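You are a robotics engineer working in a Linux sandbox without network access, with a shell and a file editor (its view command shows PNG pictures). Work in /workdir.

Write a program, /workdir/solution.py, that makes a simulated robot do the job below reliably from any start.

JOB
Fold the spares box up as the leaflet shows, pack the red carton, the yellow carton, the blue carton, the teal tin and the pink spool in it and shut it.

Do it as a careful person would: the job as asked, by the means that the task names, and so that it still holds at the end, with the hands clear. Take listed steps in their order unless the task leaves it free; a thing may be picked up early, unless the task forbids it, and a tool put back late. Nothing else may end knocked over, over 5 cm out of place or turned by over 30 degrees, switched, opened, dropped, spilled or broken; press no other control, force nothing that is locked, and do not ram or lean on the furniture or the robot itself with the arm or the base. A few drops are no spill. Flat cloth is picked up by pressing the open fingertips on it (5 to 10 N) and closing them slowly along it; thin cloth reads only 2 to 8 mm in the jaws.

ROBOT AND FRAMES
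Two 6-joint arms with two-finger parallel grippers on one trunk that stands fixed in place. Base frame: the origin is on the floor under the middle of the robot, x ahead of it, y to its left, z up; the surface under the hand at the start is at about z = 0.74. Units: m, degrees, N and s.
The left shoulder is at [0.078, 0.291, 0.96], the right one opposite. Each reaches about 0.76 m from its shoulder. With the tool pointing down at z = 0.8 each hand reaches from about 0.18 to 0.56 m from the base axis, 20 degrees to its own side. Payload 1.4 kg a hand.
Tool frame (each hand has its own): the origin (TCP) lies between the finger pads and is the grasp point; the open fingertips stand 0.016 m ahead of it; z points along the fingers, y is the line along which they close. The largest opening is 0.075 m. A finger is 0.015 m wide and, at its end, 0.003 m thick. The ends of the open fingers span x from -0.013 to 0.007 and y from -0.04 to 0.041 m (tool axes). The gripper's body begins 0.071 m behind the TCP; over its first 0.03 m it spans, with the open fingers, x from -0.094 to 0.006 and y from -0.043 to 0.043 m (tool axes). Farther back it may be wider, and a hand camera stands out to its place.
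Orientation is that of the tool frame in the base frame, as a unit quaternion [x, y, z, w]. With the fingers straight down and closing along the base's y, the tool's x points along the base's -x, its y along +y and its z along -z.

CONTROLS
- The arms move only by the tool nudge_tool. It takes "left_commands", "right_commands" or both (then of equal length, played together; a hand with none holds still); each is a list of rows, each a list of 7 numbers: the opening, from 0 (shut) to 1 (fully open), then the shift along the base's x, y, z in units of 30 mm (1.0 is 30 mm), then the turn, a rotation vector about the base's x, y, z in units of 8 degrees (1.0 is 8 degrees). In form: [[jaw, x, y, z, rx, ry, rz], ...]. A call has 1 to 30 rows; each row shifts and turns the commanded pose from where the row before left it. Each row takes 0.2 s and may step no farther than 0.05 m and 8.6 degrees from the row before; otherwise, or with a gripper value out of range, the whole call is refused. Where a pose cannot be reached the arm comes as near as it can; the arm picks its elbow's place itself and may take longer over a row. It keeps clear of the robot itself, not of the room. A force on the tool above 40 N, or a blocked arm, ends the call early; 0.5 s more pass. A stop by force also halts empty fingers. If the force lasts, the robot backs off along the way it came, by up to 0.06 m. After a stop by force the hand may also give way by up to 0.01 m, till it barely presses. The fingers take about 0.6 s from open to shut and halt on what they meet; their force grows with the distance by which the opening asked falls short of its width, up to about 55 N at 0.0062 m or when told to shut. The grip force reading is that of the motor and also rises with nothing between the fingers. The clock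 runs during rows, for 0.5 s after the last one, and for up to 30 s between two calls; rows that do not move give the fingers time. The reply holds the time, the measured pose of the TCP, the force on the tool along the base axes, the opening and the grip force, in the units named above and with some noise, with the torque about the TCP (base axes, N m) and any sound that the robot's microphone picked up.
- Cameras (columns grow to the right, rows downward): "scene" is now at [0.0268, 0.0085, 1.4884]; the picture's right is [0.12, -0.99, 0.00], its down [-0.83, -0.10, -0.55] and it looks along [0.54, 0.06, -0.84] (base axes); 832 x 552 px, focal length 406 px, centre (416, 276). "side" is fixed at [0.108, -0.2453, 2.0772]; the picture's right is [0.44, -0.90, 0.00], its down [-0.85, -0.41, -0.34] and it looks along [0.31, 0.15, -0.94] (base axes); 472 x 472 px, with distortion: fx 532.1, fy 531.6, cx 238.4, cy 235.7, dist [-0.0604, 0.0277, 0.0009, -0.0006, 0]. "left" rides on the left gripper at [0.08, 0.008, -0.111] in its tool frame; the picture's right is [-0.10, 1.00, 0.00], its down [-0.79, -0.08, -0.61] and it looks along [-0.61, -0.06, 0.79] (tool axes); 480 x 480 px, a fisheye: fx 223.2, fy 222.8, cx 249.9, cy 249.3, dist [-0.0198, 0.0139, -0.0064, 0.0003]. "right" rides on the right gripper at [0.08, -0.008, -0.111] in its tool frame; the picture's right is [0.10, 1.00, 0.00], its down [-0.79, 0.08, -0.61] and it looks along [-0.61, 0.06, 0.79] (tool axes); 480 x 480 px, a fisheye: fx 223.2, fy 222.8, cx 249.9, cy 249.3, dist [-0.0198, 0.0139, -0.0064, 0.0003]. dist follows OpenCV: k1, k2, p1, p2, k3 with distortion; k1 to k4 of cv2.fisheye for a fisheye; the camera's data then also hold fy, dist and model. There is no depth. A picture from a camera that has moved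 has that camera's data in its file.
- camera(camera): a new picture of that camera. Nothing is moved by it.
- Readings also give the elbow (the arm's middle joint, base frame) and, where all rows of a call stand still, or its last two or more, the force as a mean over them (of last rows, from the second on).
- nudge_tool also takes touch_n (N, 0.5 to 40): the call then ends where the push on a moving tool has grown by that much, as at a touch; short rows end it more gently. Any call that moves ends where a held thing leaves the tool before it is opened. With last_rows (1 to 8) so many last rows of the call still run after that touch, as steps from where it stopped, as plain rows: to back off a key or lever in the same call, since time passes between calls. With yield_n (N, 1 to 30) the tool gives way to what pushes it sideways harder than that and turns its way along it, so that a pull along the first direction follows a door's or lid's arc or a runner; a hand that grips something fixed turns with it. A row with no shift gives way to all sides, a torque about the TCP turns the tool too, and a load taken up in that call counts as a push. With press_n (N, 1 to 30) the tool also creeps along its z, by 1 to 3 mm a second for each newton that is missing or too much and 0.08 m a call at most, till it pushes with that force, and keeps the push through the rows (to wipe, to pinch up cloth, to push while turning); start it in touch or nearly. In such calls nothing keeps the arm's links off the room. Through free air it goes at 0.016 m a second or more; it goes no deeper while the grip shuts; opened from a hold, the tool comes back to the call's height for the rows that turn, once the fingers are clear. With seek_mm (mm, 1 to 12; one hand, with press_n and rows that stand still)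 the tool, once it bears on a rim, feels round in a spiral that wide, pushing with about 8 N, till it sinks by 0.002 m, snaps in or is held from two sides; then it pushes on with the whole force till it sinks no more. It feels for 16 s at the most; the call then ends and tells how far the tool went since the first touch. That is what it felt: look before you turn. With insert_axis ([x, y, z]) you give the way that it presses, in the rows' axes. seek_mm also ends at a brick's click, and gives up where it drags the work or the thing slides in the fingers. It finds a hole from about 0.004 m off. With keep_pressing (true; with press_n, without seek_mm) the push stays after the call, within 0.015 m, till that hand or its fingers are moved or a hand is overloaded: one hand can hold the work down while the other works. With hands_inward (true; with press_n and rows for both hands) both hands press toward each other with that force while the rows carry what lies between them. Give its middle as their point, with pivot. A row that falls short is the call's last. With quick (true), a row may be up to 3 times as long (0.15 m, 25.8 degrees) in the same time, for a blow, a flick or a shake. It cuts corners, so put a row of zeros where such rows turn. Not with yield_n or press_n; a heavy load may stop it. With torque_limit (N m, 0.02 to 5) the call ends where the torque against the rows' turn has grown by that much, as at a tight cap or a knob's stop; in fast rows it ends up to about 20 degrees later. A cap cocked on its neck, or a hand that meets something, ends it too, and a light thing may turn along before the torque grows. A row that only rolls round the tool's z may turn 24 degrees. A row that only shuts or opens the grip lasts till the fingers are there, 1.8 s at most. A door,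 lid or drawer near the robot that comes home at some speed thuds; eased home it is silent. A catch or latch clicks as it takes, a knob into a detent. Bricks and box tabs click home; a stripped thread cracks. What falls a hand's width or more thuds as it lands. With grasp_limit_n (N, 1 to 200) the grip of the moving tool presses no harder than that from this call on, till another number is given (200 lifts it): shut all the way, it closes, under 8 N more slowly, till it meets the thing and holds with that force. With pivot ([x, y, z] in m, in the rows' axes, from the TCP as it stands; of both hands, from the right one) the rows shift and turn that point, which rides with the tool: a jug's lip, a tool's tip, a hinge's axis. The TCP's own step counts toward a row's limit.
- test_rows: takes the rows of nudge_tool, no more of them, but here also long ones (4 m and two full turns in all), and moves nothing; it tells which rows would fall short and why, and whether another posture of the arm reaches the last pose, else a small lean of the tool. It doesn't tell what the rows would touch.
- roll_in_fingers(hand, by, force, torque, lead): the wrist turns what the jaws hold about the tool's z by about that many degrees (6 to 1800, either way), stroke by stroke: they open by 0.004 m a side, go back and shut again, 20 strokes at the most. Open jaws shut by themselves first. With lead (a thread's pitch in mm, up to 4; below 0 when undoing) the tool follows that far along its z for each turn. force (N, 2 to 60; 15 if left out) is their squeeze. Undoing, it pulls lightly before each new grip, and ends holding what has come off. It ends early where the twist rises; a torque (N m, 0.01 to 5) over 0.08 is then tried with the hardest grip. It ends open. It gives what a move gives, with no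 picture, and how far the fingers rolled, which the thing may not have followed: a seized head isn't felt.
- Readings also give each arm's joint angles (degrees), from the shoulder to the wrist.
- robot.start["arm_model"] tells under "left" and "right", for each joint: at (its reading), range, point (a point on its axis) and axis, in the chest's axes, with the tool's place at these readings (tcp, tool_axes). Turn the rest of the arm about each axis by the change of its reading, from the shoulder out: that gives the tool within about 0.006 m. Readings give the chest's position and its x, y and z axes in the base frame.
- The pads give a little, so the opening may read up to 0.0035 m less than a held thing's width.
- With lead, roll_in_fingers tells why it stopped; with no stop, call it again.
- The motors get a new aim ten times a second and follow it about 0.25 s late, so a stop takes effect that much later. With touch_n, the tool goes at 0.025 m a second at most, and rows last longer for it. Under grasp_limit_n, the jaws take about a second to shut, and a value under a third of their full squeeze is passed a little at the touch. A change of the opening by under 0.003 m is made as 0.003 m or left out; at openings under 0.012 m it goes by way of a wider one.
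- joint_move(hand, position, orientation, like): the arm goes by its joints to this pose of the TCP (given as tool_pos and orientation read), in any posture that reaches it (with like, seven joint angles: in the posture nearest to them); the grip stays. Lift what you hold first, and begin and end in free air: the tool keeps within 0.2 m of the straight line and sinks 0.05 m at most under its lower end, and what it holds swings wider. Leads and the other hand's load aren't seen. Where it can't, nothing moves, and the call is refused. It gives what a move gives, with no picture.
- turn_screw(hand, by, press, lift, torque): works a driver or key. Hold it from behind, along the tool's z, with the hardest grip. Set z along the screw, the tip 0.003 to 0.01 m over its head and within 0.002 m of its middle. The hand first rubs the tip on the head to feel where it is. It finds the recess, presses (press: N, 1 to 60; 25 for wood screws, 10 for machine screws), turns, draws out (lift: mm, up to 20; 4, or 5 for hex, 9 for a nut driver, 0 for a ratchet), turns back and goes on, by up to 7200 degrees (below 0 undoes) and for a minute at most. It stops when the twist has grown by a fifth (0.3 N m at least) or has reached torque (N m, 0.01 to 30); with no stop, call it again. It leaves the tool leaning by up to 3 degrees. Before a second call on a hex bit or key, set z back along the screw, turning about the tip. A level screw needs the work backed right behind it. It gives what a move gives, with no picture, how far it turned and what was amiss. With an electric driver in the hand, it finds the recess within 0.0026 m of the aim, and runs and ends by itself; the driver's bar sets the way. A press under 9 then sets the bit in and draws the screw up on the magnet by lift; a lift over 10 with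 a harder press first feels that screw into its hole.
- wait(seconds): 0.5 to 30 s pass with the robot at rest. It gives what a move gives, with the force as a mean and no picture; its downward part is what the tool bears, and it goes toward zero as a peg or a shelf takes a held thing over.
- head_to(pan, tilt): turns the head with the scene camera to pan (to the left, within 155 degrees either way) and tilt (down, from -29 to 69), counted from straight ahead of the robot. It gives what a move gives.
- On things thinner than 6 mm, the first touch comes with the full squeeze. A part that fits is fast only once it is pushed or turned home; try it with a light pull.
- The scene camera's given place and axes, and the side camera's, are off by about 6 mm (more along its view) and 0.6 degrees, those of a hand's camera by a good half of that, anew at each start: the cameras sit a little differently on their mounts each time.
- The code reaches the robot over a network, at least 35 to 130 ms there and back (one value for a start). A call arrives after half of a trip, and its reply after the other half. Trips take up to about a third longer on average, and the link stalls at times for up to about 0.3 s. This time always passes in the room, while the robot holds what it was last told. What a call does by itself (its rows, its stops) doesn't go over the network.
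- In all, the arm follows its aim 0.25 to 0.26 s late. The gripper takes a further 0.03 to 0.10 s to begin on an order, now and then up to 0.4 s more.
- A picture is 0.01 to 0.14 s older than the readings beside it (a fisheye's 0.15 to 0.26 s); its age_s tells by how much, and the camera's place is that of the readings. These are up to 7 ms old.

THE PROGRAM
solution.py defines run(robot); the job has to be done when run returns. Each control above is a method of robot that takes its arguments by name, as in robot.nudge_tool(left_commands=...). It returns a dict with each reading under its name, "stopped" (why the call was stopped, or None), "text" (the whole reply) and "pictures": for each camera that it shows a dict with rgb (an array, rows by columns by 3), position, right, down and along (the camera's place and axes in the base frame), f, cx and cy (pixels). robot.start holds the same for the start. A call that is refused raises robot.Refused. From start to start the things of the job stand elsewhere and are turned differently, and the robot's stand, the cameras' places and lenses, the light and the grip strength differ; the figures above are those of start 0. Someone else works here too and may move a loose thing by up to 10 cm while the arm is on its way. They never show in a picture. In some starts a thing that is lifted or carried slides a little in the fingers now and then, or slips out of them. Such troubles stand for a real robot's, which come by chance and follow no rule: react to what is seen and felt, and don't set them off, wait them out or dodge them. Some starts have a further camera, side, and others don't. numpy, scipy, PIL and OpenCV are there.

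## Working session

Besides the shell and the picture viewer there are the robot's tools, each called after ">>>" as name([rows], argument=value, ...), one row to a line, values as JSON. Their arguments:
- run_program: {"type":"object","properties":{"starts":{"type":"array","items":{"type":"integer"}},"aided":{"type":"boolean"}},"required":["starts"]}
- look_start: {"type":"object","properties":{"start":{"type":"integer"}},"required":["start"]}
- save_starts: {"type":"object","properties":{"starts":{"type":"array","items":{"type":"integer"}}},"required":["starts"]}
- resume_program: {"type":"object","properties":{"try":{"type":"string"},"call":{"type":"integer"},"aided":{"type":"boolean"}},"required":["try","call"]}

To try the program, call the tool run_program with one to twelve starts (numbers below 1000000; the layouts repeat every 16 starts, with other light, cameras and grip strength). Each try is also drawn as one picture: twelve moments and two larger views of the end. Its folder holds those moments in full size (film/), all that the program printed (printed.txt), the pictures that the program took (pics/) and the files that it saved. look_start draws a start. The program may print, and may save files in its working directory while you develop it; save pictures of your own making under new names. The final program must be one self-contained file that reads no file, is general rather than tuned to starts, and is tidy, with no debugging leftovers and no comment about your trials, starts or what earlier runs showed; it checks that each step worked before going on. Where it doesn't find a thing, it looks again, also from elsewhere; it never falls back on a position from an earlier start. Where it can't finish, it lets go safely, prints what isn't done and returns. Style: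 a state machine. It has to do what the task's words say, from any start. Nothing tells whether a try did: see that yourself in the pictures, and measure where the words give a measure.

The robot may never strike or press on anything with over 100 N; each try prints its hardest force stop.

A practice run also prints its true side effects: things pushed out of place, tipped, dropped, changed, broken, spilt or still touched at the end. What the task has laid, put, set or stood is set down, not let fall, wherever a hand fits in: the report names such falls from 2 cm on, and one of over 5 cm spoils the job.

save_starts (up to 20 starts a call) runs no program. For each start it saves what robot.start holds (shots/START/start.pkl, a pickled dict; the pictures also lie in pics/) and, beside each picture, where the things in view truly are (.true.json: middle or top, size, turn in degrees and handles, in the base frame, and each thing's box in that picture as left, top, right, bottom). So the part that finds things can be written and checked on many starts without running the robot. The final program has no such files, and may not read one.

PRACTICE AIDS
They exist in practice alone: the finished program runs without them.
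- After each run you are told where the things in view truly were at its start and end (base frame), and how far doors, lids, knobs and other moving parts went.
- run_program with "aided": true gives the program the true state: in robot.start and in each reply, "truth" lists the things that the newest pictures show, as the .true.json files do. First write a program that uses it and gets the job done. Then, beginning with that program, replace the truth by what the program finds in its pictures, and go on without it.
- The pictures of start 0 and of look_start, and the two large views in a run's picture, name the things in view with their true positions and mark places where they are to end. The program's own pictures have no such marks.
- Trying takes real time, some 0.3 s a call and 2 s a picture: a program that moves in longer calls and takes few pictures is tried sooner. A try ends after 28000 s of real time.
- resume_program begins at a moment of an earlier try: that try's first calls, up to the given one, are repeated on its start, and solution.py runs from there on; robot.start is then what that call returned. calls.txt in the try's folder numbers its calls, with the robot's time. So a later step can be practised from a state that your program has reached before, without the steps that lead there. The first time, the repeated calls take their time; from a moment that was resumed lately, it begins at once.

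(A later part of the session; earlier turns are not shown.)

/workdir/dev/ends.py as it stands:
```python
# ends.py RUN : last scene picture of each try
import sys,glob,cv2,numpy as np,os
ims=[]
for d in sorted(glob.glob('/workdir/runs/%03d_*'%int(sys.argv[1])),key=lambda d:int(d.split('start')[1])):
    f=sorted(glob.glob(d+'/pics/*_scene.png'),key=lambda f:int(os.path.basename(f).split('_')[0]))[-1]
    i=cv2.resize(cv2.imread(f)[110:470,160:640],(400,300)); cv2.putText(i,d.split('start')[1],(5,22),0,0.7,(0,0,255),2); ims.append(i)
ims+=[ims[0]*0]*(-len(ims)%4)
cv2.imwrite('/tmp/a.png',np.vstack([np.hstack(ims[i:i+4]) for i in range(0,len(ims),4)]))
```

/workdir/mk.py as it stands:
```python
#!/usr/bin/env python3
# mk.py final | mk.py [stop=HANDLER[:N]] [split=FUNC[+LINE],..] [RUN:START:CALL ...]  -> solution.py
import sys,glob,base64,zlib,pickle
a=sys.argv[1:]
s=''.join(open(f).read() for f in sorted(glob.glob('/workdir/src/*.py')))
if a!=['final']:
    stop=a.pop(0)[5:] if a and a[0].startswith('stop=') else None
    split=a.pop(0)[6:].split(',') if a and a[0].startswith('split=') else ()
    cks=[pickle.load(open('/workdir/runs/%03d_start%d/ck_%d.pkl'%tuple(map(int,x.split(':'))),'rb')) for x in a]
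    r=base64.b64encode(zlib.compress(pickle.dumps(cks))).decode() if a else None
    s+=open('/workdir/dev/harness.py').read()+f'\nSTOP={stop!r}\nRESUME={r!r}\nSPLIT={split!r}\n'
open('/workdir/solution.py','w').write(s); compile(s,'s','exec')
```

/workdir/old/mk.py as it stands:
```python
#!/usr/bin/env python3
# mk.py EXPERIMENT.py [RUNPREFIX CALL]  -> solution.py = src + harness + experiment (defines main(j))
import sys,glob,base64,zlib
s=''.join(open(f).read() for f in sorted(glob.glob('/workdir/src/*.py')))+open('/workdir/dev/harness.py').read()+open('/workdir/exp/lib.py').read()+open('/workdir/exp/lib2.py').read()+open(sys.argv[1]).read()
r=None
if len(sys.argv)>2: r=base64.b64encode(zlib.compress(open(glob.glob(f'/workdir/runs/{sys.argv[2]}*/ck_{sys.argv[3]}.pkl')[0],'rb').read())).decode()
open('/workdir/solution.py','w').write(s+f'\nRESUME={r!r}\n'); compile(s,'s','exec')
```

>>> run_program(starts=[75,62,68], aided=true)

```text
start 75: the program ran to its end; ended at 1648 s after 695 calls; force stops 0; side effects: none; picture: runs/107_start75/film.png
truly, at the start (base frame, m): spares box middle [0.44, -0.161, 0.741], turned -179.0 degrees; red carton middle [0.283, 0.11, 0.751], turned -91.0 degrees; spares box inside top [0.44, -0.162, 0.743], turned -179.0 degrees; yellow carton middle [0.372, 0.091, 0.751], turned -105.0 degrees; blue carton middle [0.527, 0.086, 0.751], turned -97.0 degrees; teal tin middle [0.365, 0.165, 0.751], turned -97.0 degrees; pink spool middle [0.477, 0.172, 0.748], turned -100.0 degrees; spares box right side middle [0.313, -0.163, 0.741], turned to 0.0 degrees (shut 90.0, open 0.0); spares box right front ear middle [0.311, -0.046, 0.741], turned to -0.0 degrees (shut 90.0, open 0.0); spares box front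 wall middle [0.437, -0.044, 0.741], turned to -0.0 degrees (shut 90.0, open 0.0); spares box right back ear middle [0.316, -0.279, 0.741], turned to 0.0 degrees (shut 90.0, open 0.0); spares box wall top middle [0.437, -0.017, 0.741], turned to -0.0 degrees (shut 90.0, open 0.0); spares box inner wall middle [0.436, 0.011, 0.741], turned to 0.0 degrees (shut 90.0, open 0.0); spares box back wall middle [0.442, -0.277, 0.741], turned to -0.0 degrees (shut 90.0, open 0.0); spares box left side middle [0.566, -0.158, 0.741], turned to 0.0 degrees (shut 90.0, open 0.0); spares box left front ear middle [0.563, -0.041, 0.741], turned to -0.0 degrees (shut 90.0, open 0.0)
truly, at the end (base frame, m): spares box middle [0.375, -0.139, 0.741], turned 175.0 degrees; red carton middle [0.379, -0.105, 0.754], turned -94.0 degrees; yellow carton middle [0.321, -0.102, 0.754], turned 86.0 degrees; blue carton middle [0.438, -0.11, 0.754], turned -96.0 degrees; teal tin middle [0.332, -0.176, 0.754], turned -140.0 degrees; pink spool middle [0.408, -0.182, 0.751], turned -130.0 degrees; spares box right back ear middle [0.294, -0.221, 0.766], turned to 89.5 degrees (shut 90.0, open 0.0); spares box back wall middle [0.368, -0.23, 0.766], turned to 89.1 degrees (shut 90.0, open 0.0); spares box left back ear middle [0.442, -0.233, 0.766], turned to 89.5 degrees (shut 90.0, open 0.0)
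truly, parts that move: spares box right side turns from 90 (shut) to 0 (open) degrees: 0 at the start, 0 to 161.4 on the way, 90.2 at the end; spares box right front ear turns from 90 (shut) to 0 (open) degrees: -0 at the start, -78.9 to 156 on the way, 89.6 at the end; spares box front wall turns from 90 (shut) to 0 (open) degrees: -0 at the start, -3 to 90.5 on the way, 89.4 at the end; spares box right back ear turns from 90 (shut) to 0 (open) degrees: 0 at the start, -78.9 to 159.6 on the way, 89.5 at the end; spares box wall top turns from 90 (shut) to 0 (open) degrees: -0 at the start, -0.2 to 98.4 on the way, 88.1 at the end; spares box inner wall turns from 90 (shut) to 0 (open) degrees: 0 at the start, 0 to 110.8 on the way, 91 at the end; spares box back wall turns from 90 (shut) to 0 (open) degrees: -0 at the start, -0.6 to 90.5 on the way, 89.1 at the end; spares box left side turns from 90 (shut) to 0 (open) degrees: 0 at the start, 0 to 156.6 on the way, 89.1 at the end
The box is folded, packed and shut.

start 62: the program ran to its end; ended at 1857 s after 780 calls; force stops 0; side effects: none; picture: runs/107_start62/film.png
truly, at the start (base frame, m): spares box middle [0.348, -0.234, 0.741], turned 179.0 degrees; red carton middle [0.229, 0.063, 0.751], turned -99.0 degrees; spares box inside top [0.348, -0.235, 0.743], turned 179.0 degrees; yellow carton middle [0.339, 0.069, 0.751], turned -97.0 degrees; blue carton middle [0.427, 0.086, 0.751], turned -105.0 degrees; teal tin middle [0.272, 0.161, 0.751], turned -117.0 degrees; pink spool middle [0.36, 0.175, 0.748], turned -87.0 degrees; spares box right front ear middle [0.225, -0.113, 0.741], turned to -0.0 degrees (shut 90.0, open 0.0); spares box front wall middle [0.351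, -0.118, 0.741], turned to -0.0 degrees (shut 90.0, open 0.0); spares box wall top middle [0.352, -0.09, 0.741], turned to -0.0 degrees (shut 90.0, open 0.0); spares box inner wall middle [0.353, -0.062, 0.741], turned to 0.0 degrees (shut 90.0, open 0.0); spares box right side middle [0.222, -0.231, 0.741], turned to 0.0 degrees (shut 90.0, open 0.0); spares box left front ear middle [0.477, -0.12, 0.741], turned to -0.0 degrees (shut 90.0, open 0.0); spares box right back ear middle [0.219, -0.346, 0.741], turned to 0.0 degrees (shut 90.0, open 0.0); spares box left side middle [0.474, -0.237, 0.741], turned to 0.0 degrees (shut 90.0, open 0.0); spares box back wall middle [0.345, -0.35, 0.741], turned to -0.0 degrees (shut 90.0, open 0.0)
truly, at the end (base frame, m): spares box middle [0.36, -0.12, 0.741], turned -164.0 degrees; red carton middle [0.347, -0.091, 0.754], turned -76.0 degrees; spares box inside top [0.361, -0.122, 0.743], turned -164.0 degrees; yellow carton middle [0.291, -0.104, 0.754], turned -74.0 degrees; blue carton middle [0.405, -0.071, 0.754], turned -74.0 degrees; teal tin middle [0.331, -0.172, 0.754], turned -105.0 degrees; pink spool middle [0.405, -0.15, 0.751], turned -103.0 degrees; spares box right back ear middle [0.314, -0.226, 0.766], turned to 89.5 degrees (shut 90.0, open 0.0); spares box back wall middle [0.386, -0.209, 0.766], turned to 89.1 degrees (shut 90.0, open 0.0)
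truly, parts that move: spares box right front ear turns from 90 (shut) to 0 (open) degrees: -0 at the start, -78.4 to 156.8 on the way, 89.6 at the end; spares box front wall turns from 90 (shut) to 0 (open) degrees: -0 at the start, -2.5 to 90.6 on the way, 89.4 at the end; spares box wall top turns from 90 (shut) to 0 (open) degrees: -0 at the start, -0.4 to 97.3 on the way, 86.7 at the end; spares box inner wall turns from 90 (shut) to 0 (open) degrees: 0 at the start, -0.3 to 110.1 on the way, 92.4 at the end; spares box right side turns from 90 (shut) to 0 (open) degrees: 0 at the start, 0 to 161 on the way, 89.5 at the end; spares box left front ear turns from 90 (shut) to 0 (open) degrees: -0 at the start, -77.2 to 161.9 on the way, 89.6 at the end; spares box right back ear turns from 90 (shut) to 0 (open) degrees: 0 at the start, -78.3 to 161.3 on the way, 89.5 at the end; spares box left side turns from 90 (shut) to 0 (open) degrees: 0 at the start, 0 to 160.8 on the way, 89.1 at the end
Trouble while packing the spares: the red carton isn't where it was seen
Trouble while packing the spares: stopped in row 16 (left hand): the held thing left the tool; the commanded pose is now the measured one
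Trouble while packing the spares: the blue carton isn't where it was seen
The box is folded, packed and shut.

start 68: the program ran to its end; ended at 1625 s after 693 calls; force stops 0; side effects: none; picture: runs/107_start68/film.png
truly, at the start (base frame, m): spares box middle [0.488, -0.106, 0.741], turned -176.0 degrees; red carton middle [0.311, 0.168, 0.751], turned -63.0 degrees; spares box inside top [0.488, -0.108, 0.743], turned -176.0 degrees; yellow carton middle [0.435, 0.168, 0.751], turned -76.0 degrees; blue carton middle [0.58, 0.209, 0.751], turned -82.0 degrees; teal tin middle [0.385, 0.277, 0.751], turned -98.0 degrees; pink spool middle [0.479, 0.255, 0.748], turned -82.0 degrees; spares box right side middle [0.362, -0.114, 0.741], turned to 0.0 degrees (shut 90.0, open 0.0); spares box right front ear middle [0.355, 0.004, 0.741], turned to -0.0 degrees (shut 90.0, open 0.0); spares box right back ear middle [0.37, -0.229, 0.741], turned to 0.0 degrees (shut 90.0, open 0.0); spares box front wall middle [0.481, 0.01, 0.741], turned to -0.0 degrees (shut 90.0, open 0.0); spares box wall top middle [0.479, 0.038, 0.741], turned to -0.0 degrees (shut 90.0, open 0.0); spares box back wall middle [0.495, -0.222, 0.741], turned to -0.0 degrees (shut 90.0, open 0.0); spares box inner wall middle [0.478, 0.065, 0.741], turned to 0.0 degrees (shut 90.0, open 0.0); spares box right lid wing middle [0.386, -0.343, 0.741], turned to 0.0 degrees (shut 90.0, open 0.0); spares box left side middle [0.614, -0.098, 0.741], turned to 0.0 degrees (shut 90.0, open 0.0)
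truly, at the end (base frame, m): spares box middle [0.374, -0.13, 0.741], turned 177.0 degrees; red carton middle [0.375, -0.094, 0.754], turned -92.0 degrees; spares box inside top [0.373, -0.131, 0.743], turned 177.0 degrees; yellow carton middle [0.316, -0.092, 0.754], turned -93.0 degrees; blue carton middle [0.436, -0.1, 0.754], turned -94.0 degrees; teal tin middle [0.33, -0.167, 0.754], turned -147.0 degrees; pink spool middle [0.405, -0.172, 0.751], turned -126.0 degrees; spares box right back ear middle [0.294, -0.214, 0.766], turned to 89.5 degrees (shut 90.0, open 0.0); spares box back wall middle [0.368, -0.222, 0.766], turned to 89.2 degrees (shut 90.0, open 0.0)
truly, parts that move: spares box right side turns from 90 (shut) to 0 (open) degrees: 0 at the start, 0 to 161.2 on the way, 90.1 at the end; spares box right front ear turns from 90 (shut) to 0 (open) degrees: -0 at the start, -78.8 to 159.4 on the way, 89.6 at the end; spares box right back ear turns from 90 (shut) to 0 (open) degrees: 0 at the start, -78.8 to 160.3 on the way, 89.5 at the end; spares box front wall turns from 90 (shut) to 0 (open) degrees: -0 at the start, -1.2 to 90.6 on the way, 89.4 at the end; spares box wall top turns from 90 (shut) to 0 (open) degrees: -0 at the start, -0.4 to 98 on the way, 87.6 at the end; spares box back wall turns from 90 (shut) to 0 (open) degrees: -0 at the start, -1 to 90.5 on the way, 89.2 at the end; spares box inner wall turns from 90 (shut) to 0 (open) degrees: 0 at the start, 0 to 110 on the way, 91.6 at the end; spares box right lid wing turns from 90 (shut) to 0 (open) degrees: 0 at the start, -0.8 to 159.2 on the way, 90.4 at the end
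The box is folded, packed and shut.
```

```bash
cd /workdir; grep -h END runs/107_*/log.txt; python3 dev/ends.py 107
```

```text
# END 780 t=1856 cpu 234 SHUT Wn=90 Fl=87 L=93 BEn=90 BW=89 Wf=91 BEf=90 Sn=90 IW=92 WT=87 FEf=90 FW=89 Sf=89 FEn=90 box=[360 -120 16]
# END 693 t=1624 cpu 198 SHUT Wn=90 Fl=87 L=93 BEn=90 WT=88 IW=92 FW=89 FEf=90 Sf=89 FEn=90 Sn=90 BW=89 BEf=90 Wf=90 box=[374 -130 -3]
# END 695 t=1646 cpu 203 SHUT Wn=91 Fl=87 L=93 BEn=90 BW=89 Wf=90 WT=88 IW=91 FW=89 FEf=90 Sf=89 FEn=90 Sn=90 BEf=90 box=[375 -139 -5]
```

View /tmp/a.png

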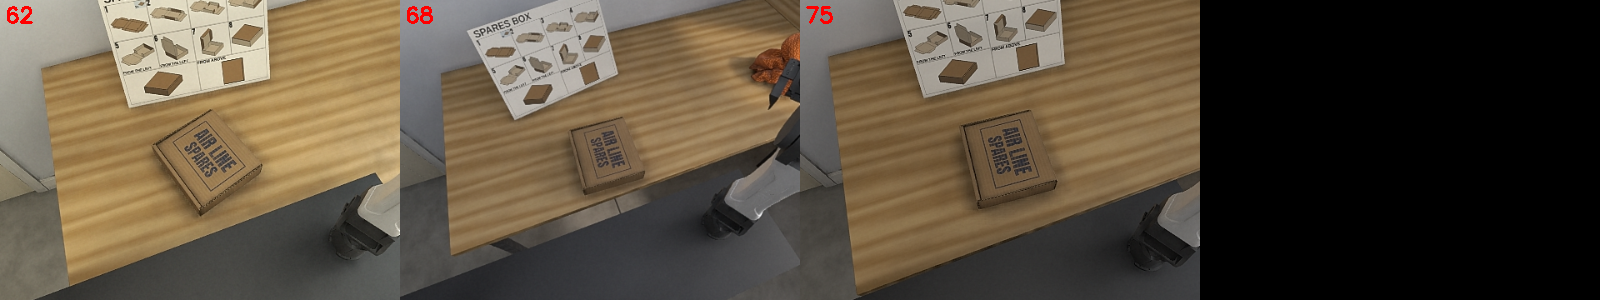

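```bash
cd /workdir; ./mk.py final; cp solution.py final_107.py; rm -rf src_107; cp -r src src_107; wc solution.py; grep -n -i -E "truth|open\(|pickle|debug|trial|start [0-9]|TODO|imwrite|np\.save" solution.py; python3 -m pyflakes solution.py 2>&1 | head; ls runs | sed 's/.*start//' | sort -n | uniq | tr '\n' ' '; ls shots | tr '\n' ' '
```

```text
  2459  14968 126062 solution.py
python3.13: No module named pyflakes
0 1 2 3 4 5 6 7 8 9 10 11 12 13 14 15 16 17 18 19 20 21 22 23 24 25 26 27 28 29 30 31 32 33 34 35 36 37 38 39 40 41 42 43 47 48 49 51 52 53 54 55 58 59 60 61 62 63 64 65 66 67 68 69 70 71 72 73 74 75 0 1 10 11 12 13 14 15 2 3 4 5 6 7 8 9 
```

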